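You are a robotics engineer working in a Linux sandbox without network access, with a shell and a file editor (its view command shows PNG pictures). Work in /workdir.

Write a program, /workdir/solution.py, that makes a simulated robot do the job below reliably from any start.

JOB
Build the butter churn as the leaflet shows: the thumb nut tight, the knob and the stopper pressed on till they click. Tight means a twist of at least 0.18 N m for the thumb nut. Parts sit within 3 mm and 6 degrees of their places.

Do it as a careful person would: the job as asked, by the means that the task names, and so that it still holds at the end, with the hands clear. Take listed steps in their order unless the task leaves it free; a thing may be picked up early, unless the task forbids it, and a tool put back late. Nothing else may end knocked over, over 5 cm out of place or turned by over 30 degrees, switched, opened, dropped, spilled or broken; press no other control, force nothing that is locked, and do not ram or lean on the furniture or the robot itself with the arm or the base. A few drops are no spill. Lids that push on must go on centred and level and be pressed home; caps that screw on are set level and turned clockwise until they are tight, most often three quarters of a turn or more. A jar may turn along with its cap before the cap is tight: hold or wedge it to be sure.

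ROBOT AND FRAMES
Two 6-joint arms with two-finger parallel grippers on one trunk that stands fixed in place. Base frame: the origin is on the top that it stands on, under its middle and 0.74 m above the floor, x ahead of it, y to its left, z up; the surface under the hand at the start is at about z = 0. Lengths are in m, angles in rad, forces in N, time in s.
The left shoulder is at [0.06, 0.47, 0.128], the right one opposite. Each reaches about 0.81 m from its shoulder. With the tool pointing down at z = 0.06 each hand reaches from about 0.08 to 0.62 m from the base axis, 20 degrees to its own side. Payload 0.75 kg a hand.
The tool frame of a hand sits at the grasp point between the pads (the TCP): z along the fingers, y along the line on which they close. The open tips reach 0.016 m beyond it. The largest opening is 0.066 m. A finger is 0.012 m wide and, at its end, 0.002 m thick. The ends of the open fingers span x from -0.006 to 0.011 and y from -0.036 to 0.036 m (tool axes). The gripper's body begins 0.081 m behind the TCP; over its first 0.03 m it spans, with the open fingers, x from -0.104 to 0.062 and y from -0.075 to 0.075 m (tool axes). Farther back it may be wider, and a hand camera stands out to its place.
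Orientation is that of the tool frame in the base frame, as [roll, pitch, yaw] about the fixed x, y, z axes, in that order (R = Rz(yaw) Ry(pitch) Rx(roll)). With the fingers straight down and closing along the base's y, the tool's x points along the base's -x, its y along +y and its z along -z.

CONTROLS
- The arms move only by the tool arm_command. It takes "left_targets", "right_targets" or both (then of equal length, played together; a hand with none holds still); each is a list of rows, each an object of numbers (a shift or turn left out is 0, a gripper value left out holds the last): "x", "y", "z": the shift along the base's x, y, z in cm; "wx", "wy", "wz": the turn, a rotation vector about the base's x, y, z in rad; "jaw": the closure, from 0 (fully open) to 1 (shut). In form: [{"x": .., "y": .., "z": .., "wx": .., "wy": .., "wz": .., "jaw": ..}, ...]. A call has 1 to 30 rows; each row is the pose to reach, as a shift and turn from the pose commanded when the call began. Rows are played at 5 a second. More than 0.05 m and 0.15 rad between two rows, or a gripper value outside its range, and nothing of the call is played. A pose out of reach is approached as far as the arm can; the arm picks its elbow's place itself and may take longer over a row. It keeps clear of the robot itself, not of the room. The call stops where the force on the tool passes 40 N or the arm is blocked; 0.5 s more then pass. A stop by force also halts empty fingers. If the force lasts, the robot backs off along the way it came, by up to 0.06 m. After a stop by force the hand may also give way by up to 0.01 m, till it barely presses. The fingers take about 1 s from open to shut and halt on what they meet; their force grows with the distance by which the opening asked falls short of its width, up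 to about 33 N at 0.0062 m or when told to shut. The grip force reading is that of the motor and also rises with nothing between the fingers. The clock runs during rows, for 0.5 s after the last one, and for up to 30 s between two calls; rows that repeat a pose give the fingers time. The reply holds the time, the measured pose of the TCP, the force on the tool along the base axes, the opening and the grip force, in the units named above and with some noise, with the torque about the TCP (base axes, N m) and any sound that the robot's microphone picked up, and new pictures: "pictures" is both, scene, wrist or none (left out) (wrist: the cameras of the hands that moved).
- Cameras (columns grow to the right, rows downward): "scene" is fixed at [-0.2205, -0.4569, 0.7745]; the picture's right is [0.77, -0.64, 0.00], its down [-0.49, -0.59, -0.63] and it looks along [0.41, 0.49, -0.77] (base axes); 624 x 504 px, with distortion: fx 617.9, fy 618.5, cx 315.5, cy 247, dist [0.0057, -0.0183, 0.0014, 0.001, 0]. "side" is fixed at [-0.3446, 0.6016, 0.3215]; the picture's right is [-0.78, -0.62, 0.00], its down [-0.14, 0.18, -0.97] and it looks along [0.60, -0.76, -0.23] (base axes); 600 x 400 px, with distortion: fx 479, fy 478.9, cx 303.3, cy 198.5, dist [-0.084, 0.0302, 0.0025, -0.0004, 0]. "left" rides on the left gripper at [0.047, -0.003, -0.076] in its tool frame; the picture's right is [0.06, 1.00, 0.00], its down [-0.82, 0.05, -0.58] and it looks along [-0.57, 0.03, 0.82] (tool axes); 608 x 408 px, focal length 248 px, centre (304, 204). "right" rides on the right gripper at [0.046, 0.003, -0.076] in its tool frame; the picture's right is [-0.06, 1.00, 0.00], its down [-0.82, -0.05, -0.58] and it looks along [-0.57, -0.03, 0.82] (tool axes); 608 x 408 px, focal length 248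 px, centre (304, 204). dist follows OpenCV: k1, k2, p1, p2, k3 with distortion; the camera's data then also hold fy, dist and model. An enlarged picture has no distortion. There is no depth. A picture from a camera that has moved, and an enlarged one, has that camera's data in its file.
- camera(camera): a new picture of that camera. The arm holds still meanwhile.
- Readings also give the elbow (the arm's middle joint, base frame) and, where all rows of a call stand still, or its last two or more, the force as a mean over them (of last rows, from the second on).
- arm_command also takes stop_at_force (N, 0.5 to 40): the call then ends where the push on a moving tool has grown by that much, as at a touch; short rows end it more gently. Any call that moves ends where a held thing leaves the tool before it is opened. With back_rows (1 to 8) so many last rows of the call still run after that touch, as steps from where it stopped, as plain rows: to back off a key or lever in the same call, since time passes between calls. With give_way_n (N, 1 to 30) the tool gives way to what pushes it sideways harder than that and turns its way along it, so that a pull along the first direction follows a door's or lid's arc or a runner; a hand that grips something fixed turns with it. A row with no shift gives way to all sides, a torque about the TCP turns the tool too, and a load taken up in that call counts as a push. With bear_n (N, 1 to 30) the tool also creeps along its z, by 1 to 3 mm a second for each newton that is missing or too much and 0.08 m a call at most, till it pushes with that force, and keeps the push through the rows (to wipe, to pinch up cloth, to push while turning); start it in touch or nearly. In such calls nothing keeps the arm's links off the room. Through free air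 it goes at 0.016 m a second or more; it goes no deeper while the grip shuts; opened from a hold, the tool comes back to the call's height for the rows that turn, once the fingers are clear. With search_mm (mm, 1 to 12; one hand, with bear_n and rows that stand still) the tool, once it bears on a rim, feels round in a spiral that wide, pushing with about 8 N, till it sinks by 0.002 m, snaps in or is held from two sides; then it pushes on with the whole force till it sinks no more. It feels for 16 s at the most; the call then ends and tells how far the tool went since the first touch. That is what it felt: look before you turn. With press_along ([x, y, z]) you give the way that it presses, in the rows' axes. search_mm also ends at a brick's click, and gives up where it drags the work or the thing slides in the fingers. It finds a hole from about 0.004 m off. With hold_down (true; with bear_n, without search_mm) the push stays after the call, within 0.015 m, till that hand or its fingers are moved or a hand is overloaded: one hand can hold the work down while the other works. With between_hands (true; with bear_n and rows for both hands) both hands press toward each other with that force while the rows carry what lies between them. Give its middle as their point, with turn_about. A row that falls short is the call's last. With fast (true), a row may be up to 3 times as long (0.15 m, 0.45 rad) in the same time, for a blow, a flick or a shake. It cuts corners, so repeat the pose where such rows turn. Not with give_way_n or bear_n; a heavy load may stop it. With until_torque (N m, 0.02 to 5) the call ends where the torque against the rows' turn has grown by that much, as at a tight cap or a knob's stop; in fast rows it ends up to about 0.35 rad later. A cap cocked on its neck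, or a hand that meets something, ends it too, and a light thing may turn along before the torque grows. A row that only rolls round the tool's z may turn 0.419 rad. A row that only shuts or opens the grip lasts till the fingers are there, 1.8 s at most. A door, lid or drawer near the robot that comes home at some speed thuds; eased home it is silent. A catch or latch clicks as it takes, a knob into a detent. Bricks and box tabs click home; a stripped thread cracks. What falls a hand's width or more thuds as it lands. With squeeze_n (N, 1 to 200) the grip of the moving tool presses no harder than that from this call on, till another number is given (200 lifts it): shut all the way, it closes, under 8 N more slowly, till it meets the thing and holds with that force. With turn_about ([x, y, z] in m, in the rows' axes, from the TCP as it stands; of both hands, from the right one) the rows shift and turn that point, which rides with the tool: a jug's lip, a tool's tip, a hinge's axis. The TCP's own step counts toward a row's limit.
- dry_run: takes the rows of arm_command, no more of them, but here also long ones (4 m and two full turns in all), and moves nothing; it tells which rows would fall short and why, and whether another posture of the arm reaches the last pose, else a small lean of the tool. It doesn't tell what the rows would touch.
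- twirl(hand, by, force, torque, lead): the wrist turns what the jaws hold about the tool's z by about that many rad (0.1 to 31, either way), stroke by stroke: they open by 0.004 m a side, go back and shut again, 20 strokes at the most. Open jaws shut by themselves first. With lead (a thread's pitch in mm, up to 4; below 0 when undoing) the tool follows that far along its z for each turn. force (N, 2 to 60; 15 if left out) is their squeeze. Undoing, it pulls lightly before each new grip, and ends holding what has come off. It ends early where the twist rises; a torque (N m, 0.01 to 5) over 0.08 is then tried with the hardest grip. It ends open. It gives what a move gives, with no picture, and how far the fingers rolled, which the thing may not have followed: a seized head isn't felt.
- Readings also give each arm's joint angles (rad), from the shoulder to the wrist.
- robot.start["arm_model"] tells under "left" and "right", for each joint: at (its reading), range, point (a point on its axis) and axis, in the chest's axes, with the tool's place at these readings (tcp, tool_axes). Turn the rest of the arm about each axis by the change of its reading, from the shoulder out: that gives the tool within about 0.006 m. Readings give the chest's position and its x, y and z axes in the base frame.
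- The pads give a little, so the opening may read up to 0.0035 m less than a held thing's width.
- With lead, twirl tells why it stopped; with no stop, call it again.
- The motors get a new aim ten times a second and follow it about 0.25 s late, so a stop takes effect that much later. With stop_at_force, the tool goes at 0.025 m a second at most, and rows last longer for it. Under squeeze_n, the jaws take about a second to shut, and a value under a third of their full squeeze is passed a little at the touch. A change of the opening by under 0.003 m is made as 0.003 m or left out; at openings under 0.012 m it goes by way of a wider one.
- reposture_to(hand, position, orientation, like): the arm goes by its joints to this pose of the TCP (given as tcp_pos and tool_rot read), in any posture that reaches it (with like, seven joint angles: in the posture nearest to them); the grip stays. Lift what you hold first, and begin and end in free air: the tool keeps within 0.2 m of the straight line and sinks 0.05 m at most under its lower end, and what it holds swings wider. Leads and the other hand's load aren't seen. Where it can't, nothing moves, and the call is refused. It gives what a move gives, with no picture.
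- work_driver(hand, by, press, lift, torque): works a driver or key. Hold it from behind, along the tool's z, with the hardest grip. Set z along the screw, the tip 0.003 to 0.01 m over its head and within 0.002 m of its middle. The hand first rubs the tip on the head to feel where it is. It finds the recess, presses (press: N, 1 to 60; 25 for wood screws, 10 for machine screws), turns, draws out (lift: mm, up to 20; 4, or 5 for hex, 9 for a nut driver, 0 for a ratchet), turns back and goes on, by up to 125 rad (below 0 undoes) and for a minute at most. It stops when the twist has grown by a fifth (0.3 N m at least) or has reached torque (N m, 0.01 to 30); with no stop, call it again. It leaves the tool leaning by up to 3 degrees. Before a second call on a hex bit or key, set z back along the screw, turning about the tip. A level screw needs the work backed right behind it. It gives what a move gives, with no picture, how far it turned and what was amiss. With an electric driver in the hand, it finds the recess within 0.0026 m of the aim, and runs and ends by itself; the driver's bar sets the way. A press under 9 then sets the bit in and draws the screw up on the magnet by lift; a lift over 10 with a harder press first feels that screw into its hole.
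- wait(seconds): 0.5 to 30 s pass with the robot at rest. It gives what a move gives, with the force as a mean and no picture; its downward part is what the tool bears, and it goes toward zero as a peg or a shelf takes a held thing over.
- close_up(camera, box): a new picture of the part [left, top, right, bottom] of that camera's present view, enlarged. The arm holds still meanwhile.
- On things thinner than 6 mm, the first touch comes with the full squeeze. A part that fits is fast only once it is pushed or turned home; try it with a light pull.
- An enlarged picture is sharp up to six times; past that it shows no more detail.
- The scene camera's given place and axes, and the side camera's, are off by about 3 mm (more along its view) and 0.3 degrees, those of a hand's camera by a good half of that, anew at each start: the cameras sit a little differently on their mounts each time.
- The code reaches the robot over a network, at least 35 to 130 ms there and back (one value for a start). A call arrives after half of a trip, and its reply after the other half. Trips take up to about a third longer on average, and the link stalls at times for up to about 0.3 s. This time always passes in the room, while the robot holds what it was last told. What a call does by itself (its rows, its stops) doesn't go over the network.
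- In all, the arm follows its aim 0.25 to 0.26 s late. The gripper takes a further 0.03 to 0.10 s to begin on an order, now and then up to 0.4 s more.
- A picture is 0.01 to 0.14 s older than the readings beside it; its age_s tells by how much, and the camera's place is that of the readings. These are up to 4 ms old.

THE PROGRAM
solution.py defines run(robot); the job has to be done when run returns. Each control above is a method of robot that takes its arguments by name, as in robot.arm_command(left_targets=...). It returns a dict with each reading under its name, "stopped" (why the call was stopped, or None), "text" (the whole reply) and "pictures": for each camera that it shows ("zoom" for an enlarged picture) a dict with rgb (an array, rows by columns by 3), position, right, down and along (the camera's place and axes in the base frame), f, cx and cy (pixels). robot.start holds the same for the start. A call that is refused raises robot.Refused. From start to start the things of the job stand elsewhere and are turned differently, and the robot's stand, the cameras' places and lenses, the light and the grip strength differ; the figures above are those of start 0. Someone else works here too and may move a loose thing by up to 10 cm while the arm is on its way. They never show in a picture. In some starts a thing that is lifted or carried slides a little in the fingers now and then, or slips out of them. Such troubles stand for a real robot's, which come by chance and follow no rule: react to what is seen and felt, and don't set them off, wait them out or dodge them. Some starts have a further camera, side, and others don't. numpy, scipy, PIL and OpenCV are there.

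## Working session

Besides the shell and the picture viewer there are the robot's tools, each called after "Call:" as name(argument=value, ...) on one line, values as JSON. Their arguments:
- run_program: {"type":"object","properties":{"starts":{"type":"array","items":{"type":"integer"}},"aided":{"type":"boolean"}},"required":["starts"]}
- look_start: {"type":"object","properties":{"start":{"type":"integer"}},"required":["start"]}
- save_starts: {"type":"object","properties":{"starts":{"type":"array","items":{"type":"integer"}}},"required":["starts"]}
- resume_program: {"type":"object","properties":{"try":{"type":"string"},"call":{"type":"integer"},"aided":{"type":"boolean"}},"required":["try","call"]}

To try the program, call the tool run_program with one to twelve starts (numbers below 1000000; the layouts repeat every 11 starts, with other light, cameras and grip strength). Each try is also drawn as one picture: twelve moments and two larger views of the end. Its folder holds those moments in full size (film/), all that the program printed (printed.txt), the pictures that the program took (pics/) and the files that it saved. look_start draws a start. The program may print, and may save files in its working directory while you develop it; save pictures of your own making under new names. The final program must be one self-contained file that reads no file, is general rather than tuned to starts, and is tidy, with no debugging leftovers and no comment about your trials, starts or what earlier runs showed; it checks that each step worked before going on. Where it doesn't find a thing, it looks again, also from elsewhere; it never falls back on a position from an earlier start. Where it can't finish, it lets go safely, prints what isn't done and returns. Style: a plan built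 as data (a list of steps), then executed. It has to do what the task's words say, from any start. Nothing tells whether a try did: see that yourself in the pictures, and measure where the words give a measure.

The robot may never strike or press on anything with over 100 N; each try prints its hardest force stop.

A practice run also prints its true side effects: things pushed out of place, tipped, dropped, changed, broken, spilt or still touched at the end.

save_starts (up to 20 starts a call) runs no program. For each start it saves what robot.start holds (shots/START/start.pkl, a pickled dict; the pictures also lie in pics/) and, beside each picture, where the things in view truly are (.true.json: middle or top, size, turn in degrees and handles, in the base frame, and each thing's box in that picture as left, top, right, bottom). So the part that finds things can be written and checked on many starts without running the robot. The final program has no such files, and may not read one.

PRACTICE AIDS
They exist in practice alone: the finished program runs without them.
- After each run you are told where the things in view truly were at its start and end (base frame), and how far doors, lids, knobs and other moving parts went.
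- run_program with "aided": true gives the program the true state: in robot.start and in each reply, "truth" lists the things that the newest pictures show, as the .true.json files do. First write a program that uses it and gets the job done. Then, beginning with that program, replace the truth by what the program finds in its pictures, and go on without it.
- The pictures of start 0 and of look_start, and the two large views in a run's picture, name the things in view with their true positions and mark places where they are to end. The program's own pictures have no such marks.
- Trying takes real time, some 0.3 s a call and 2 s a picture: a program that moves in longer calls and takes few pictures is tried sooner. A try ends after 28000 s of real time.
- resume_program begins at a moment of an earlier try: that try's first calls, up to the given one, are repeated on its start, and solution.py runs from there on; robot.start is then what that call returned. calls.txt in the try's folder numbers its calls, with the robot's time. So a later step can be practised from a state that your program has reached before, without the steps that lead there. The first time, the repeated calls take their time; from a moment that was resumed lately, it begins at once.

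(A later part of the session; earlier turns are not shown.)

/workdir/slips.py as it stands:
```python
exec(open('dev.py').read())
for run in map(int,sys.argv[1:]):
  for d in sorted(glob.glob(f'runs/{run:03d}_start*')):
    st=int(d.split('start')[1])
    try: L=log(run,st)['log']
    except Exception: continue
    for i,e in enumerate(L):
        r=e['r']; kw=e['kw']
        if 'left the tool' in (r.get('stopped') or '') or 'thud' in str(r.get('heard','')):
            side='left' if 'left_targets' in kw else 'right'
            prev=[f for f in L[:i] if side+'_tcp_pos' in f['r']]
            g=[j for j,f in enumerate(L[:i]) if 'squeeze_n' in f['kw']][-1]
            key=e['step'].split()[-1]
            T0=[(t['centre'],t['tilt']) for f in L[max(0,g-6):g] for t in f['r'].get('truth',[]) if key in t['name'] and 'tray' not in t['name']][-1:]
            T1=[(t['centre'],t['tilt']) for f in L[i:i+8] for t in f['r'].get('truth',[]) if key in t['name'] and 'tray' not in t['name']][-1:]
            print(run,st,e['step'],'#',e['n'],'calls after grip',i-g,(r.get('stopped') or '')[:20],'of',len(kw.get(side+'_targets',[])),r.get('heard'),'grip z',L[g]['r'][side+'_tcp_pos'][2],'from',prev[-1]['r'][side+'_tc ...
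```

Call:
run_program(starts=[600,601,602,603,604,605,606,607,608,609,610,611], aided=true)

```text
start 600: the program ran to its end; ended at 1132 s after 700 calls; force stops 0; side effects: none; picture: runs/024_start600/film.png
truly, at the start (base frame, m): churn pot middle [0.195, -0.045, 0.058], turned -70.0 degrees; churn shaft middle [0.26, -0.314, 0.081], turned -89.0 degrees; wooden dasher middle [0.242, 0.242, 0.016], turned -89.0 degrees; blue spacer middle [0.257, -0.204, 0.011], turned -89.0 degrees; wooden dasher middle [0.232, 0.145, 0.016], turned -89.0 degrees; churn lid middle [0.106, 0.216, 0.018], turned -89.0 degrees; white bush middle [0.204, -0.261, 0.014], turned -89.0 degrees; red crank middle [0.077, -0.26, 0.016], turned -89.0 degrees; steel washer middle [0.138, -0.324, 0.016], turned -89.0 degrees; green stopper middle [0.142, 0.12, 0.016], turned -89.0 degrees; thumb nut middle [0.139, -0.257, 0.012], turned -89.0 degrees; black knob middle [0.142, -0.2, 0.021], turned -89.0 degrees; churn leaflet middle [0.464, -0.069, 0.133], turned -99.0 degrees; dasher tray middle [0.161, 0.192, 0.007], turned -89.0 degrees; shaft tray middle [0.169, -0.262, 0.011], turned -89.0 degrees
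truly, at the end (base frame, m): churn pot middle [0.196, -0.053, 0.058], turned -73.0 degrees; churn shaft middle [0.198, -0.054, 0.097], turned -104.0 degrees; wooden dasher middle [0.197, -0.053, 0.055], turned -45.0 degrees; blue spacer middle [0.197, -0.053, 0.074], turned -11.0 degrees; wooden dasher middle [0.197, -0.054, 0.093], turned 17.0 degrees; churn lid middle [0.197, -0.054, 0.122], turned 26.0 degrees; white bush middle [0.198, -0.054, 0.134], turned -103.0 degrees; red crank middle [0.221, -0.069, 0.156], turned -32.0 degrees; steel washer middle [0.198, -0.055, 0.158], turned -20.0 degrees; green stopper middle [0.229, -0.039, 0.126], turned -56.0 degrees; thumb nut middle [0.199, -0.055, 0.167], turned -92.0 degrees; black knob middle [0.246, -0.084, 0.17], turned -68.0 degrees; shaft tray middle [0.169, -0.262, 0.011], turned -89.0 degrees; dasher tray middle [0.161, 0.192, 0.007], turned -89.0 degrees; napkin middle [0.315, 0.443, 0.02], its own corners [[0.324, 0.457, 0.001], [0.218, 0.387, 0.003], [0.215, 0.483, 0.008], [0.319, 0.418, 0.054]], 19% lying open; churn leaflet middle [0.464, -0.069, 0.133], turned -99.0 degrees
end #700 t 1131.5

start 601: the program ran to its end; ended at 1041 s after 636 calls; force stops 0; side effects: none; picture: runs/024_start601/film.png
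truly, at the start (base frame, m): churn pot middle [0.202, -0.053, 0.058], turned -84.0 degrees; churn shaft middle [0.257, -0.328, 0.081], turned -93.0 degrees; wooden dasher middle [0.255, 0.23, 0.016], turned -90.0 degrees; blue spacer middle [0.262, -0.218, 0.011], turned -93.0 degrees; wooden dasher middle [0.243, 0.134, 0.016], turned -90.0 degrees; churn lid middle [0.118, 0.207, 0.018], turned -90.0 degrees; white bush middle [0.205, -0.27, 0.014], turned -93.0 degrees; red crank middle [0.078, -0.26, 0.016], turned -93.0 degrees; steel washer middle [0.135, -0.329, 0.016], turned -93.0 degrees; green stopper middle [0.153, 0.11, 0.016], turned -90.0 degrees; thumb nut middle [0.14, -0.262, 0.012], turned -93.0 degrees; black knob middle [0.148, -0.205, 0.021], turned -93.0 degrees; churn leaflet middle [0.457, -0.077, 0.133], turned -90.0 degrees; dasher tray middle [0.173, 0.182, 0.007], turned -90.0 degrees; shaft tray middle [0.17, -0.269, 0.011], turned -93.0 degrees
truly, at the end (base frame, m): churn pot middle [0.213, -0.057, 0.058], turned -81.0 degrees; churn shaft middle [0.214, -0.058, 0.097], turned -108.0 degrees; wooden dasher middle [0.213, -0.057, 0.055], turned -48.0 degrees; blue spacer middle [0.214, -0.057, 0.074], turned -19.0 degrees; wooden dasher middle [0.214, -0.057, 0.093], turned 12.0 degrees; churn lid middle [0.214, -0.057, 0.122], turned 31.0 degrees; white bush middle [0.215, -0.058, 0.134], turned -107.0 degrees; red crank middle [0.237, -0.073, 0.156], turned -35.0 degrees; steel washer middle [0.215, -0.058, 0.158], turned -71.0 degrees; green stopper middle [0.244, -0.039, 0.126], turned -44.0 degrees; thumb nut middle [0.216, -0.059, 0.167], turned -130.0 degrees; black knob middle [0.261, -0.09, 0.17], turned -83.0 degrees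; shaft tray middle [0.17, -0.269, 0.011], turned -93.0 degrees; dasher tray middle [0.173, 0.182, 0.007], turned -90.0 degrees; napkin middle [0.315, 0.443, 0.02], its own corners [[0.324, 0.457, 0.001], [0.218, 0.387, 0.003], [0.215, 0.483, 0.008], [0.319, 0.418, 0.054]], 19% lying open; churn leaflet middle [0.457, -0.077, 0.133], turned -90.0 degrees
SLIDE right [186. -42. 116.] [17.  0.  0.]
end #636 t 1040.6

start 602: the program ran to its end; ended at 1188 s after 770 calls; force stops 0; side effects: none; picture: runs/024_start602/film.png
truly, at the start (base frame, m): churn pot middle [0.17, -0.037, 0.058], turned -115.0 degrees; churn shaft middle [0.262, -0.311, 0.081], turned -92.0 degrees; wooden dasher middle [0.238, 0.238, 0.016], turned -90.0 degrees; blue spacer middle [0.265, -0.201, 0.011], turned -92.0 degrees; wooden dasher middle [0.226, 0.142, 0.016], turned -90.0 degrees; churn lid middle [0.101, 0.215, 0.018], turned -90.0 degrees; white bush middle [0.208, -0.255, 0.014], turned -92.0 degrees; red crank middle [0.082, -0.246, 0.016], turned -92.0 degrees; green stopper middle [0.136, 0.118, 0.016], turned -90.0 degrees; thumb nut middle [0.144, -0.248, 0.012], turned -92.0 degrees; black knob middle [0.15, -0.191, 0.021], turned -92.0 degrees; churn leaflet middle [0.451, -0.037, 0.133], turned -84.0 degrees; dasher tray middle [0.156, 0.19, 0.007], turned -90.0 degrees; shaft tray middle [0.173, -0.254, 0.011], turned -92.0 degrees
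truly, at the end (base frame, m): churn pot middle [0.203, -0.039, 0.058], turned -115.0 degrees; churn shaft middle [0.205, -0.04, 0.097], turned -44.0 degrees; wooden dasher middle [0.204, -0.04, 0.055], turned -46.0 degrees; wooden dasher middle [0.205, -0.04, 0.093], turned -43.0 degrees; churn lid middle [0.205, -0.04, 0.122], turned 24.0 degrees; white bush middle [0.205, -0.04, 0.134], turned -100.0 degrees; red crank middle [0.228, -0.054, 0.156], turned -32.0 degrees; green stopper middle [0.237, -0.026, 0.126], turned -74.0 degrees; thumb nut middle [0.206, -0.041, 0.167], turned -122.0 degrees; black knob middle [0.253, -0.07, 0.17], turned -90.0 degrees; shaft tray middle [0.173, -0.254, 0.011], turned -92.0 degrees; dasher tray middle [0.156, 0.19, 0.007], turned -90.0 degrees; napkin middle [0.315, 0.443, 0.02], its own corners [[0.324, 0.457, 0.001], [0.218, 0.387, 0.003], [0.215, 0.483, 0.008], [0.319, 0.418, 0.054]], 19% lying open; churn leaflet middle [0.451, -0.037, 0.133], turned -84.0 degrees; spice box middle [0.306, 0.397, -0.165], turned -90.0 degrees
SLIDE right [165. -35. 116.] [38.  0.  0.]
end #770 t 1187.6

start 603: the program ran to its end; ended at 1091 s after 702 calls; force stops 0; side effects: none; picture: runs/024_start603/film.png
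truly, at the start (base frame, m): churn pot middle [0.198, -0.051, 0.058], turned -91.0 degrees; churn shaft middle [0.263, -0.306, 0.081], turned -88.0 degrees; wooden dasher middle [0.256, 0.233, 0.016], turned -92.0 degrees; blue spacer middle [0.26, -0.196, 0.011], turned -88.0 degrees; wooden dasher middle [0.24, 0.137, 0.016], turned -92.0 degrees; churn lid middle [0.118, 0.215, 0.018], turned -92.0 degrees; white bush middle [0.206, -0.252, 0.014], turned -88.0 degrees; red crank middle [0.079, -0.252, 0.016], turned -88.0 degrees; steel washer middle [0.141, -0.316, 0.016], turned -88.0 degrees; green stopper middle [0.149, 0.117, 0.016], turned -92.0 degrees; thumb nut middle [0.141, -0.249, 0.012], turned -88.0 degrees; black knob middle [0.145, -0.192, 0.021], turned -88.0 degrees; churn leaflet middle [0.484, -0.052, 0.133], turned -95.0 degrees; dasher tray middle [0.172, 0.188, 0.007], turned -92.0 degrees; shaft tray middle [0.171, -0.253, 0.011], turned -88.0 degrees
truly, at the end (base frame, m): churn pot middle [0.198, -0.052, 0.058], turned -91.0 degrees; churn shaft middle [0.2, -0.053, 0.097], turned -40.0 degrees; wooden dasher middle [0.199, -0.053, 0.055], turned -40.0 degrees; blue spacer middle [0.199, -0.053, 0.074], turned 0.0 degrees; wooden dasher middle [0.2, -0.053, 0.093], turned -40.0 degrees; churn lid middle [0.199, -0.053, 0.122], turned 17.0 degrees; white bush middle [0.2, -0.053, 0.134], turned -99.0 degrees; red crank middle [0.224, -0.066, 0.156], turned -27.0 degrees; steel washer middle [0.201, -0.053, 0.158], turned -60.0 degrees; green stopper middle [0.233, -0.043, 0.126], turned -45.0 degrees; thumb nut middle [0.201, -0.054, 0.167], turned -120.0 degrees; black knob middle [0.25, -0.079, 0.17], turned -82.0 degrees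; shaft tray middle [0.171, -0.253, 0.011], turned -88.0 degrees; dasher tray middle [0.172, 0.188, 0.007], turned -92.0 degrees; napkin middle [0.315, 0.443, 0.02], its own corners [[0.324, 0.457, 0.001], [0.218, 0.387, 0.003], [0.215, 0.483, 0.008], [0.319, 0.418, 0.054]], 19% lying open; churn leaflet middle [0.484, -0.052, 0.133], turned -95.0 degrees
end #702 t 1090.5

start 604: the program ran to its end; ended at 1011 s after 733 calls; force stops 0; side effects: none; picture: runs/024_start604/film.png
truly, at the start (base frame, m): churn pot middle [0.185, -0.053, 0.058], turned -92.0 degrees; churn shaft middle [0.272, -0.304, 0.081], turned -89.0 degrees; wooden dasher middle [0.248, 0.23, 0.016], turned -91.0 degrees; blue spacer middle [0.27, -0.194, 0.011], turned -89.0 degrees; wooden dasher middle [0.234, 0.134, 0.016], turned -91.0 degrees; churn lid middle [0.11, 0.21, 0.018], turned -91.0 degrees; white bush middle [0.216, -0.25, 0.014], turned -89.0 degrees; red crank middle [0.089, -0.248, 0.016], turned -89.0 degrees; steel washer middle [0.151, -0.313, 0.016], turned -89.0 degrees; green stopper middle [0.143, 0.112, 0.016], turned -91.0 degrees; thumb nut middle [0.151, -0.246, 0.012], turned -89.0 degrees; black knob middle [0.155, -0.189, 0.021], turned -89.0 degrees; churn leaflet middle [0.453, -0.044, 0.133], turned -94.0 degrees; dasher tray middle [0.165, 0.184, 0.007], turned -91.0 degrees; shaft tray middle [0.181, -0.25, 0.011], turned -89.0 degrees
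truly, at the end (base frame, m): churn pot middle [0.196, -0.053, 0.058], turned -91.0 degrees; churn shaft middle [0.196, -0.054, 0.097], turned -60.0 degrees; wooden dasher middle [0.196, -0.053, 0.055], turned -60.0 degrees; blue spacer middle [0.196, -0.054, 0.074], turned -20.0 degrees; wooden dasher middle [0.196, -0.054, 0.093], turned -60.0 degrees; churn lid middle [0.196, -0.055, 0.122], turned 17.0 degrees; white bush middle [0.196, -0.054, 0.134], turned -86.0 degrees; red crank middle [0.089, -0.248, 0.016], turned -89.0 degrees; steel washer middle [0.151, -0.313, 0.016], turned -89.0 degrees; green stopper middle [0.146, 0.121, 0.016], turned -83.0 degrees; thumb nut middle [0.151, -0.246, 0.012], turned -89.0 degrees; black knob middle [0.155, -0.189, 0.021], turned -89.0 degrees; shaft tray middle [0.181, -0.25, 0.011], turned -89.0 degrees; dasher tray middle [0.162, 0.187, 0.007], turned -92.0 degrees; napkin middle [0.315, 0.443, 0.02], its own corners [[0.324, 0.457, 0.001], [0.218, 0.387, 0.003], [0.215, 0.483, 0.008], [0.319, 0.418, 0.054]], 19% lying open; churn leaflet middle [0.453, -0.044, 0.133], turned -94.0 degrees
SLIDE right [188. -56. 116.] [15.  0.  0.]
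SETBACK stopper #403: the stopper doesn't go in
SETBACK stopper #449: the stopper doesn't go in
SETBACK stopper #539: the stopper doesn't go in
SETBACK stopper #600: the stopper doesn't go in
SETBACK stopper #671: the stopper doesn't go in
SETBACK stopper #723: the stopper doesn't go in
Not done: stopper, crank, washer, nut, knob (the stopper doesn't go in).
end #733 t 1010.7

start 605: the program ran to its end; ended at 1169 s after 728 calls; force stops 0; side effects: none; picture: runs/024_start605/film.png
truly, at the start (base frame, m): churn pot middle [0.19, -0.031, 0.058], turned -92.0 degrees; churn shaft middle [0.261, -0.317, 0.081], turned -91.0 degrees; wooden dasher middle [0.243, 0.229, 0.016], turned -92.0 degrees; blue spacer middle [0.263, -0.207, 0.011], turned -91.0 degrees; wooden dasher middle [0.227, 0.133, 0.016], turned -92.0 degrees; churn lid middle [0.105, 0.211, 0.018], turned -92.0 degrees; white bush middle [0.207, -0.261, 0.014], turned -91.0 degrees; red crank middle [0.08, -0.255, 0.016], turned -91.0 degrees; steel washer middle [0.139, -0.322, 0.016], turned -91.0 degrees; green stopper middle [0.136, 0.113, 0.016], turned -92.0 degrees; thumb nut middle [0.142, -0.255, 0.012], turned -91.0 degrees; black knob middle [0.148, -0.198, 0.021], turned -91.0 degrees; churn leaflet middle [0.449, -0.028, 0.133], turned -96.0 degrees; dasher tray middle [0.159, 0.184, 0.007], turned -92.0 degrees; shaft tray middle [0.172, -0.261, 0.011], turned -91.0 degrees
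truly, at the end (base frame, m): churn pot middle [0.204, -0.03, 0.058], turned -92.0 degrees; churn shaft middle [0.205, -0.032, 0.097], turned -109.0 degrees; wooden dasher middle [0.204, -0.031, 0.055], turned -50.0 degrees; blue spacer middle [0.205, -0.031, 0.074], turned -16.0 degrees; wooden dasher middle [0.205, -0.032, 0.093], turned -50.0 degrees; churn lid middle [0.205, -0.031, 0.122], turned 31.0 degrees; white bush middle [0.205, -0.032, 0.134], turned -109.0 degrees; red crank middle [0.227, -0.048, 0.156], turned -38.0 degrees; steel washer middle [0.206, -0.033, 0.158], turned -73.0 degrees; green stopper middle [0.235, -0.013, 0.126], turned -86.0 degrees; thumb nut middle [0.207, -0.033, 0.167], turned -127.0 degrees; black knob middle [0.25, -0.067, 0.17], turned -94.0 degrees; shaft tray middle [0.172, -0.261, 0.011], turned -91.0 degrees; dasher tray middle [0.159, 0.184, 0.007], turned -92.0 degrees; napkin middle [0.315, 0.443, 0.02], its own corners [[0.324, 0.457, 0.001], [0.218, 0.387, 0.003], [0.215, 0.483, 0.008], [0.319, 0.418, 0.054]], 19% lying open; churn leaflet middle [0.449, -0.028, 0.133], turned -96.0 degrees
SLIDE right [186. -29. 116.] [17.  0.  0.]
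end #728 t 1169.1

start 606: the program ran to its end; ended at 1042 s after 684 calls; force stops 0; side effects: none; picture: runs/024_start606/film.png
truly, at the start (base frame, m): churn pot middle [0.19, -0.036, 0.058], turned -80.0 degrees; churn shaft middle [0.26, -0.311, 0.081], turned -88.0 degrees; wooden dasher middle [0.249, 0.24, 0.016], turned -86.0 degrees; blue spacer middle [0.257, -0.201, 0.011], turned -88.0 degrees; wooden dasher middle [0.243, 0.143, 0.016], turned -86.0 degrees; churn lid middle [0.114, 0.208, 0.018], turned -86.0 degrees; white bush middle [0.204, -0.258, 0.014], turned -88.0 degrees; red crank middle [0.077, -0.257, 0.016], turned -88.0 degrees; green stopper middle [0.155, 0.113, 0.016], turned -86.0 degrees; thumb nut middle [0.139, -0.255, 0.012], turned -88.0 degrees; black knob middle [0.142, -0.198, 0.021], turned -88.0 degrees; churn leaflet middle [0.474, -0.05, 0.133], turned -86.0 degrees; dasher tray middle [0.17, 0.186, 0.007], turned -86.0 degrees; shaft tray middle [0.169, -0.259, 0.011], turned -88.0 degrees
truly, at the end (base frame, m): churn pot middle [0.202, -0.039, 0.058], turned -80.0 degrees; churn shaft middle [0.203, -0.039, 0.097], turned -51.0 degrees; wooden dasher middle [0.203, -0.039, 0.055], turned 9.0 degrees; blue spacer middle [0.203, -0.039, 0.074], turned -7.0 degrees; wooden dasher middle [0.204, -0.039, 0.093], turned 9.0 degrees; churn lid middle [0.203, -0.039, 0.122], turned 35.0 degrees; white bush middle [0.204, -0.039, 0.134], turned -141.0 degrees; red crank middle [0.225, -0.056, 0.156], turned -39.0 degrees; steel washer middle [0.205, -0.039, 0.158], turned -60.0 degrees; green stopper middle [0.232, -0.019, 0.126], turned -67.0 degrees; thumb nut middle [0.205, -0.04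, 0.167], turned -139.0 degrees; black knob middle [0.248, -0.074, 0.17], turned -84.0 degrees; shaft tray middle [0.169, -0.259, 0.011], turned -88.0 degrees; dasher tray middle [0.17, 0.186, 0.007], turned -86.0 degrees; napkin middle [0.315, 0.443, 0.02], its own corners [[0.324, 0.457, 0.001], [0.218, 0.387, 0.003], [0.215, 0.483, 0.008], [0.319, 0.418, 0.054]], 19% lying open; churn leaflet middle [0.474, -0.05, 0.133], turned -86.0 degrees
SLIDE right [186. -34. 116.] [17.  0.  0.]
end #684 t 1042.1

start 607: the program ran to its end; ended at 991 s after 664 calls; force stops 0; side effects: none; picture: runs/024_start607/film.png
truly, at the start (base frame, m): churn pot middle [0.201, -0.04, 0.058], turned -78.0 degrees; churn shaft middle [0.277, -0.304, 0.081], turned -90.0 degrees; wooden dasher middle [0.253, 0.222, 0.016], turned -95.0 degrees; blue spacer middle [0.277, -0.194, 0.011], turned -90.0 degrees; wooden dasher middle [0.233, 0.128, 0.016], turned -95.0 degrees; churn lid middle [0.115, 0.212, 0.018], turned -95.0 degrees; white bush middle [0.222, -0.249, 0.014], turned -90.0 degrees; red crank middle [0.095, -0.244, 0.016], turned -90.0 degrees; steel washer middle [0.154, -0.311, 0.016], turned -90.0 degrees; green stopper middle [0.141, 0.112, 0.016], turned -95.0 degrees; thumb nut middle [0.157, -0.244, 0.012], turned -90.0 degrees; black knob middle [0.162, -0.187, 0.021], turned -90.0 degrees; napkin middle [0.315, 0.443, 0.02], its own corners [[0.324, 0.457, 0.001], [0.218, 0.387, 0.003], [0.215, 0.483, 0.008], [0.319, 0.418, 0.054]], 19% lying open; shaft tray middle [0.187, -0.249, 0.011], turned -90.0 degrees; churn leaflet middle [0.459, -0.034, 0.133], turned -86.0 degrees
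truly, at the end (base frame, m): churn pot middle [0.2, -0.041, 0.058], turned -79.0 degrees; churn shaft middle [0.201, -0.042, 0.097], turned -47.0 degrees; wooden dasher middle [0.2, -0.041, 0.055], turned -45.0 degrees; wooden dasher middle [0.201, -0.042, 0.093], turned 13.0 degrees; churn lid middle [0.201, -0.042, 0.122], turned 31.0 degrees; white bush middle [0.202, -0.042, 0.134], turned -108.0 degrees; red crank middle [0.223, -0.057, 0.156], turned -34.0 degrees; green stopper middle [0.231, -0.024, 0.126], turned -74.0 degrees; thumb nut middle [0.202, -0.043, 0.167], turned -126.0 degrees; black knob middle [0.248, -0.074, 0.17], turned -81.0 degrees; shaft tray middle [0.186, -0.249, 0.011], turned -91.0 degrees; dasher tray middle [0.167, 0.182, 0.007], turned -95.0 degrees; napkin middle [0.315, 0.443, 0.02], its own corners [[0.324, 0.457, 0.001], [0.218, 0.387, 0.003], [0.215, 0.483, 0.008], [0.319, 0.418, 0.054]], 19% lying open; churn leaflet middle [0.459, -0.034, 0.133], turned -86.0 degrees; spice box middle [0.306, 0.397, -0.165], turned -90.0 degrees
end #664 t 991.0

start 608: the program ran to its end; ended at 1046 s after 689 calls; force stops 0; side effects: none; picture: runs/024_start608/film.png
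truly, at the start (base frame, m): churn pot middle [0.17, -0.044, 0.058], turned -74.0 degrees; churn shaft middle [0.255, -0.327, 0.081], turned -95.0 degrees; wooden dasher middle [0.243, 0.233, 0.016], turned -91.0 degrees; blue spacer middle [0.265, -0.218, 0.011], turned -95.0 degrees; wooden dasher middle [0.229, 0.137, 0.016], turned -91.0 degrees; churn lid middle [0.105, 0.212, 0.018], turned -91.0 degrees; white bush middle [0.205, -0.268, 0.014], turned -95.0 degrees; red crank middle [0.079, -0.252, 0.016], turned -95.0 degrees; steel washer middle [0.133, -0.323, 0.016], turned -95.0 degrees; green stopper middle [0.139, 0.114, 0.016], turned -91.0 degrees; thumb nut middle [0.141, -0.257, 0.012], turned -95.0 degrees; black knob middle [0.151, -0.2, 0.021], turned -95.0 degrees; churn leaflet middle [0.481, -0.033, 0.133], turned -83.0 degrees; dasher tray middle [0.16, 0.186, 0.007], turned -91.0 degrees; shaft tray middle [0.171, -0.264, 0.011], turned -95.0 degrees; cup tray middle [0.306, 0.142, -0.168], turned -90.0 degrees
truly, at the end (base frame, m): churn pot middle [0.204, -0.043, 0.058], turned -76.0 degrees; churn shaft middle [0.206, -0.044, 0.097], turned -105.0 degrees; wooden dasher middle [0.205, -0.043, 0.055], turned 11.0 degrees; blue spacer middle [0.205, -0.044, 0.074], turned -12.0 degrees; wooden dasher middle [0.206, -0.044, 0.093], turned -45.0 degrees; churn lid middle [0.206, -0.044, 0.122], turned 3.0 degrees; white bush middle [0.206, -0.044, 0.134], turned -134.0 degrees; red crank middle [0.229, -0.059, 0.156], turned -33.0 degrees; steel washer middle [0.207, -0.045, 0.158], turned -72.0 degrees; green stopper middle [0.241, -0.042, 0.126], turned -65.0 degrees; thumb nut middle [0.207, -0.045, 0.167], turned 144.0 degrees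; black knob middle [0.253, -0.075, 0.17], turned -94.0 degrees; shaft tray middle [0.17, -0.265, 0.011], turned -95.0 degrees; dasher tray middle [0.16, 0.186, 0.007], turned -91.0 degrees; napkin middle [0.315, 0.443, 0.02], its own corners [[0.324, 0.457, 0.001], [0.218, 0.387, 0.003], [0.215, 0.483, 0.008], [0.319, 0.418, 0.054]], 19% lying open; churn leaflet middle [0.481, -0.033, 0.133], turned -83.0 degrees
SLIDE right [164. -39. 116.] [39.  0.  0.]
end #689 t 1046.1

start 609: the program ran to its end; ended at 1031 s after 663 calls; force stops 0; side effects: none; picture: runs/024_start609/film.png
truly, at the start (base frame, m): churn pot middle [0.196, -0.047, 0.058], turned -100.0 degrees; churn shaft middle [0.256, -0.321, 0.081], turned -92.0 degrees; wooden dasher middle [0.257, 0.24, 0.016], turned -89.0 degrees; blue spacer middle [0.26, -0.211, 0.011], turned -92.0 degrees; wooden dasher middle [0.246, 0.144, 0.016], turned -89.0 degrees; churn lid middle [0.12, 0.215, 0.018], turned -89.0 degrees; white bush middle [0.203, -0.264, 0.014], turned -92.0 degrees; red crank middle [0.076, -0.255, 0.016], turned -92.0 degrees; steel washer middle [0.134, -0.323, 0.016], turned -92.0 degrees; green stopper middle [0.157, 0.119, 0.016], turned -89.0 degrees; thumb nut middle [0.138, -0.257, 0.012], turned -92.0 degrees; black knob middle [0.146, -0.2, 0.021], turned -92.0 degrees; napkin middle [0.315, 0.443, 0.02], its own corners [[0.324, 0.457, 0.001], [0.218, 0.387, 0.003], [0.215, 0.483, 0.008], [0.319, 0.418, 0.054]], 19% lying open; shaft tray middle [0.168, -0.263, 0.011], turned -92.0 degrees; churn leaflet middle [0.48, -0.058, 0.133], turned -88.0 degrees; dasher tray middle [0.176, 0.191, 0.007], turned -89.0 degrees
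truly, at the end (base frame, m): churn pot middle [0.197, -0.047, 0.058], turned -100.0 degrees; churn shaft middle [0.198, -0.048, 0.097], turned -107.0 degrees; wooden dasher middle [0.197, -0.048, 0.055], turned -46.0 degrees; blue spacer middle [0.198, -0.048, 0.074], turned -14.0 degrees; wooden dasher middle [0.198, -0.048, 0.093], turned 14.0 degrees; churn lid middle [0.198, -0.048, 0.122], turned 17.0 degrees; white bush middle [0.198, -0.048, 0.134], turned -105.0 degrees; red crank middle [0.221, -0.064, 0.156], turned -35.0 degrees; steel washer middle [0.199, -0.049, 0.158], turned -66.0 degrees; green stopper middle [0.231, -0.038, 0.126], turned -43.0 degrees; thumb nut middle [0.2, -0.049, 0.167], turned 136.0 degrees; black knob middle [0.245, -0.081, 0.17], turned -78.0 degrees; shaft tray middle [0.168, -0.263, 0.011], turned -92.0 degrees; dasher tray middle [0.176, 0.191, 0.007], turned -89.0 degrees; napkin middle [0.315, 0.443, 0.02], its own corners [[0.324, 0.457, 0.001], [0.218, 0.387, 0.003], [0.215, 0.483, 0.008], [0.319, 0.418, 0.054]], 19% lying open; churn leaflet middle [0.48, -0.058, 0.133], turned -88.0 degrees
end #663 t 1031.1

start 610: the program ran to its end; ended at 958 s after 641 calls; force stops 0; side effects: none; picture: runs/024_start610/film.png
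truly, at the start (base frame, m): churn pot middle [0.202, -0.045, 0.058], turned -81.0 degrees; churn shaft middle [0.275, -0.311, 0.081], turned -92.0 degrees; wooden dasher middle [0.255, 0.23, 0.016], turned -90.0 degrees; blue spacer middle [0.279, -0.201, 0.011], turned -92.0 degrees; wooden dasher middle [0.243, 0.134, 0.016], turned -90.0 degrees; churn lid middle [0.118, 0.207, 0.018], turned -90.0 degrees; white bush middle [0.222, -0.254, 0.014], turned -92.0 degrees; red crank middle [0.096, -0.245, 0.016], turned -92.0 degrees; steel washer middle [0.153, -0.314, 0.016], turned -92.0 degrees; green stopper middle [0.153, 0.11, 0.016], turned -90.0 degrees; thumb nut middle [0.158, -0.247, 0.012], turned -92.0 degrees; black knob middle [0.165, -0.19, 0.021], turned -92.0 degrees; napkin middle [0.315, 0.443, 0.02], its own corners [[0.324, 0.457, 0.001], [0.218, 0.387, 0.003], [0.215, 0.483, 0.008], [0.319, 0.418, 0.054]], 19% lying open; shaft tray middle [0.187, -0.253, 0.011], turned -92.0 degrees; churn leaflet middle [0.453, -0.022, 0.133], turned -93.0 degrees
truly, at the end (base frame, m): churn pot middle [0.202, -0.046, 0.058], turned -82.0 degrees; churn shaft middle [0.203, -0.047, 0.097], turned -47.0 degrees; wooden dasher middle [0.203, -0.046, 0.055], turned -47.0 degrees; blue spacer middle [0.203, -0.047, 0.074], turned -6.0 degrees; wooden dasher middle [0.203, -0.047, 0.093], turned -107.0 degrees; churn lid middle [0.203, -0.047, 0.122], turned 24.0 degrees; white bush middle [0.204, -0.047, 0.134], turned -63.0 degrees; red crank middle [0.225, -0.063, 0.156], turned -35.0 degrees; steel washer middle [0.204, -0.048, 0.158], turned -63.0 degrees; green stopper middle [0.235, -0.032, 0.126], turned -46.0 degrees; thumb nut middle [0.204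, -0.048, 0.167], turned -136.0 degrees; black knob middle [0.249, -0.08, 0.17], turned -77.0 degrees; shaft tray middle [0.187, -0.253, 0.011], turned -92.0 degrees; dasher tray middle [0.173, 0.182, 0.007], turned -90.0 degrees; napkin middle [0.315, 0.443, 0.02], its own corners [[0.324, 0.457, 0.001], [0.218, 0.387, 0.003], [0.215, 0.483, 0.008], [0.319, 0.418, 0.054]], 19% lying open; churn leaflet middle [0.453, -0.022, 0.133], turned -93.0 degrees
end #641 t 958.3

start 611: the program ran to its end; ended at 1070 s after 656 calls; force stops 0; side effects: none; picture: runs/024_start611/film.png
truly, at the start (base frame, m): churn pot middle [0.195, -0.045, 0.058], turned -70.0 degrees; churn shaft middle [0.26, -0.314, 0.081], turned -89.0 degrees; wooden dasher middle [0.242, 0.242, 0.016], turned -89.0 degrees; blue spacer middle [0.257, -0.204, 0.011], turned -89.0 degrees; wooden dasher middle [0.232, 0.145, 0.016], turned -89.0 degrees; churn lid middle [0.106, 0.216, 0.018], turned -89.0 degrees; white bush middle [0.204, -0.261, 0.014], turned -89.0 degrees; red crank middle [0.076, -0.26, 0.016], turned -89.0 degrees; steel washer middle [0.138, -0.324, 0.016], turned -89.0 degrees; green stopper middle [0.142, 0.12, 0.016], turned -89.0 degrees; thumb nut middle [0.138, -0.257, 0.012], turned -89.0 degrees; black knob middle [0.142, -0.2, 0.021], turned -89.0 degrees; churn leaflet middle [0.464, -0.069, 0.133], turned -99.0 degrees; shaft tray middle [0.169, -0.262, 0.011], turned -89.0 degrees; dasher tray middle [0.161, 0.192, 0.007], turned -89.0 degrees
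truly, at the end (base frame, m): churn pot middle [0.194, -0.047, 0.058], turned -70.0 degrees; churn shaft middle [0.196, -0.048, 0.097], turned -101.0 degrees; wooden dasher middle [0.195, -0.047, 0.055], turned -42.0 degrees; wooden dasher middle [0.196, -0.047, 0.093], turned -42.0 degrees; churn lid middle [0.196, -0.048, 0.122], turned 32.0 degrees; white bush middle [0.196, -0.048, 0.134], turned -103.0 degrees; red crank middle [0.22, -0.061, 0.156], turned -29.0 degrees; steel washer middle [0.197, -0.049, 0.158], turned -59.0 degrees; green stopper middle [0.225, -0.029, 0.126], turned -54.0 degrees; thumb nut middle [0.197, -0.049, 0.167], turned -129.0 degrees; black knob middle [0.245, -0.076, 0.17], turned -67.0 degrees; shaft tray middle [0.168, -0.262, 0.011], turned -89.0 degrees; dasher tray middle [0.161, 0.192, 0.007], turned -89.0 degrees; napkin middle [0.315, 0.443, 0.02], its own corners [[0.324, 0.457, 0.001], [0.218, 0.387, 0.003], [0.215, 0.483, 0.008], [0.319, 0.418, 0.054]], 19% lying open; churn leaflet middle [0.464, -0.069, 0.133], turned -99.0 degrees
end #656 t 1070.0
```

```bash
cd /workdir; sed -n '/== stopper/,/SETBACK/p' runs/024_start604/debug.txt | head -62 | grep -vE "^    (trim)" | cut -c1-130; python3 tq4.py 24; python3 slips.py 24;  python3 scan.py 24 | sed "s/'shaft slid[^']*',\? \?//"
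```

```text
== stopper #339 t 423.7 offsets [-0.   0.2 -0.4  0.9  1.2  2. ]
     #347 stopper s20 0.79/276 d [-0.1 -0.4  0.7] err [-4 -1 -2] tilt 0/0.3
     #347 stopper s2 0.79/275 d [-0.  0.  0.] err [-4 -1 -2] tilt 0/0.3
    dip -2.5 -> -7.6 dq [ -2 -21   0   2  -6   1]
    dip 5.0 -> 5.8 dq [ 0 16  0 -2  0  0]
     #351 stopper s5 0.83/292 d [ 0.4  0.7 -0.1] err [-4  0 -2] tilt 0/0.2
   align tol 2.5 miss [-0.5  1.2] above -1.1 rot [-0.1  0.1 -0. ]
     #356 stopper s5 0.83/289 d [0.1 0.  0.6] err [-3  0 -2] tilt 0/0.2
   align tol 1.2 miss [-0.8 -0.2] above -0.7 rot [ 0.3  0.2 -0.2]
     #359 held stopper s2 0.82/218 d [0.  0.1 0.4] err [-4 -1 -2] tilt 0/0.1
     #359 held stopper s6 0.83/216 d [0.  0.  0.4] err [-4 -1 -2] tilt 0/0.4
     #359 held stopper s6 0.82/217 d [0.  0.  5.4] err [-4 -1 -2] tilt 0/0.5
     #359 held stopper s6 0.80/215 d [ 0.  -0.7  0.5] err [-4 -1 -2] tilt 0/0.4
     #359 held stopper s6 0.77/218 d [0.  0.7 0.5] err [-4  0 -2] tilt 0/1.7
     #359 held stopper s6 0.81/219 d [-1.   0.  -0.2] err [-4 -1 -2] tilt 0/0.8
     #359 held stopper s6 0.82/216 d [0.9 0.  1.2] err [-4 -1 -2] tilt 0/0.4
     #364 lid s25 0.59/411 d [-7.8  0.4  1. ] err [-5 -1 -2] tilt 0/0.5 yaw 21
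     #364 lid s2 0.59/409 d [-0. -0.  0.] err [-5 -1 -2] tilt 0/0.5 yaw 21
     #368 held stopper s2 0.74/211 d [ 0. -0.  0.] err [-4 -1 -1] tilt 0/0.4
     #368 held stopper s6 0.74/211 d [ 0.1 -0.   0. ] err [-4 -1 -1] tilt 0/0.6
     #368 held stopper s6 0.74/211 d [ 0.1 -0.   5. ] err [-4 -1 -1] tilt 0/0.6
     #368 held stopper s6 0.73/209 d [ 0.4 -0.7  0. ] err [-4 -2 -1] tilt 0/0.3
     #368 held stopper s6 0.71/202 d [-0.3  0.6  0. ] err [-4 -1 -1] tilt 0/2.9
     #368 held stopper s6 0.73/214 d [-0.9 -0.6 -0.6] err [-4 -1 -1] tilt 0/0.9
     #368 held stopper s6 0.73/209 d [0.9 0.4 0.8] err [-4 -1 -1] tilt 0/0.5
     #368 lid s4 0.81/279 d [-0.1  0.1 -0.2] err [-5 -1 -2] tilt 0/0.1 yaw 21
   align tol 1.5 miss [-0.8  0.5] above 0.2 rot [-0.4  0.1 -0.1]
     #370 held stopper s2 0.69/210 d [-0.   0.   0.2] err [-5 -2 -1] tilt 0/0.2
     #370 lid s4 0.72/224 d [ 0.1 -0.2 -0.2] err [-5 -1 -2] tilt 0/0.3 yaw 21
   align tol 0.8 miss [-0.2 -0.4] above 5.2 rot [-0.2 -0.1 -0.1]
    dip 13.2 -> 5.3 dq [ 0  4 11  0 -7 -3]
    RUB sank 0.5
     #373 held stopper s2 0.73/209 d [-0.   0.   0.2] err [-5 -1 -1] tilt 0/0.8
     #373 lid s4 0.72/221 d [0.1 0.1 0.1] err [-5 -1 -2] tilt 0/0.3 yaw 21
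    dip -4.5 -> -5.1 dq [  1 -15   9  -1  -7  -4]
     #375 held stopper s2 0.69/209 d [ 0.  -0.   0.1] err [-4 -1 -1] tilt 1/0.2
     #375 lid s4 0.70/225 d [0.1 0.1 0. ] err [-5 -1 -2] tilt 0/0.3 yaw 21
   align tol 0.8 miss [-0.4 -0.8] above 4.5 rot [ 0.  -0.2 -0.3]
     #379 held stopper s2 0.75/208 d [-0.  -0.  -0.1] err [-4 -1 -1] tilt 1/0.6
     #379 lid s4 0.69/226 d [ 0.2  0.2 -0. ] err [-5 -1 -2] tilt 0/0.3 yaw 21
   align tol 0.8 miss [-0.2  0.2] above 0.8 rot [ 0.3 -0.4 -0.6]
    dip -3.2 -> -3.7 dq [ 0 -6 -1  1  2 -3]
     #381 held stopper s2 0.74/209 d [ 0. -0.  0.] err [-5 -2 -1] tilt 1/0.7
     #381 lid s4 0.69/226 d [-0.4 -0.3  0.1] err [-5 -1 -2] tilt 0/0.2 yaw 21
   align tol 0.8 miss [-0.5 -0.4] above 4.4 rot [ 0.6 -0.3 -0.6]
    dip 12.4 -> 4.8 dq [ 0  9  0 -1 -1 -2]
    RUB sank 0.6
     #384 held stopper s2 0.77/207 d [-0.   0.   0.3] err [-5 -1 -2] tilt 0/0.8
     #384 lid s4 0.71/223 d [ 0.2  0.1 -0.3] err [-5 -1 -2] tilt 0/0.4 yaw 21
    dip -4.6 -> -4.6 dq [ 1 -8 -1 -1  3  0]
     #387 held stopper s2 0.72/206 d [ 0.  -0.   0.1] err [-5 -1 -1] tilt 1/0.4
     #387 lid s4 0.66/225 d [-0.3  0.2  0.1] err [-5 -1 -2] tilt 0/0.3 yaw 21
   align tol 0.8 miss [-0.8 -0.7] above 4.1 rot [ 0.2 -0.3 -0.7]
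600 32.9 -69@69 t0.09 y2 w28.3 | -68@1 t0.14 y2 w28.3 | -53@308 t0.29 y1 w28.3 | -9@299 t0.26 y0 w28.3
601 33.0 -69@62 t0.03 y2 w28.3 | -71@351 t0.14 y0 w29.0 | -65@287 t0.24 y1 w28.8 | -21@266 t0.33 y0 w28.3
602 28.6 -69@74 t0.02 y1 w29.1 | -72@2 t0.13 y0 w28.2 | -58@304 t0.24 y0 w28.2 | -35@270 t0.29 y0 w29.1
603 30.5 -68@66 t-0.01 y2 w28.5 | -66@0 t0.05 y1 w28.1 | -56@304 t0.25 y0 w28.1 | -37@267 t0.30 y0 w28.5
604 30.5 
605 33.2 -70@66 t0.06 y1 w28.2 | -68@359 t0.08 y0 w28.8 | -68@291 t0.27 y0 w29.0 | -21@271 t0.33 y-1 w28.2
606 33.4 -71@65 t0.06 y0 w28.1 | -69@357 t0.09 y0 w28.9 | -66@291 t0.22 y0 w28.9 | -31@260 t0.37 y1 w28.1
607 32.9 -71@66 t0.06 y2 w28.1 | -67@359 t0.08 y0 w28.1 | -54@305 t0.25 y0 w28.1 | -36@269 t0.35 y1 w28.5
608 34.0 -27@296 t0.07 y1 w28.3 | -70@246 t0.13 y2 w28.3 | -60@186 t0.28 y1 w28.3 | -11@176 t0.26 y0 w28.3
609 28.1 -70@335 t0.01 y0 w28.2 | -66@269 t0.10 y0 w28.4 | -53@216 t0.22 y0 w28.4 | -45@171 t0.32 y0 w28.4
610 32.7 -70@67 t0.02 y2 w28.3 | -71@357 t0.12 y2 w28.7 | -67@290 t0.23 y-1 w29.0 | -32@258 t0.30 y1 w28.3
611 32.1 -69@69 t0.05 y1 w28.1 | -66@3 t0.11 y-1 w28.8 | -60@303 t0.18 y0 w28.8 | -42@261 t0.40 y2 w28.4
600 ['upper dasher slid [-1.  0.  1.]..[-1.  0.  4.] tilt [0, 2, 1, 1]'] []
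601 [] []
602 ['churn pot moved #45() [0.171, -0.037, 0.058]->[0.203, -0.039, 0.058]', 'white bush moved #307(bush) [0.208, -0.255, 0.014]->[0.2, -0.298, 0.014]'] ['== survey right #308']
603 ['lower dasher slid [0. 0. 0.]..[-3.  0.  4.] tilt [0, 6, 0, 0]', 'knob slid [ 0.  1. -0.]..[14.  1. -3.] tilt [1, 3, 3, 2]'] []
604 ['stopper slid [-0.  0. -0.]..[ -0.   0. -10.] tilt [0, 0, 0, 0]'] ['== survey left #458', '== survey left #609']
605 ['crank slid [ 1. -0.  2.]..[ 1. -0.  2.] tilt [4, 1, 2, 2]', 'black knob moved #665(knob) [0.148, -0.199, 0.021]->[0.186, -0.264, 0.021]'] ['== survey right #666']
606 [] ['== survey left #111']
607 ['lid slid [ 0.  0. -0.]..[ 2. -0. -1.] tilt [0, 1, 3, 1]'] []
608 ['churn pot moved #42() [0.171, -0.042, 0.058]->[0.205, -0.042, 0.058]'] []
609 [] []
610 [] []
611 ['knob slid [-1. -0. -0.]..[-9.  0. -7.] tilt [1, 2, 2, 1]'] []
```

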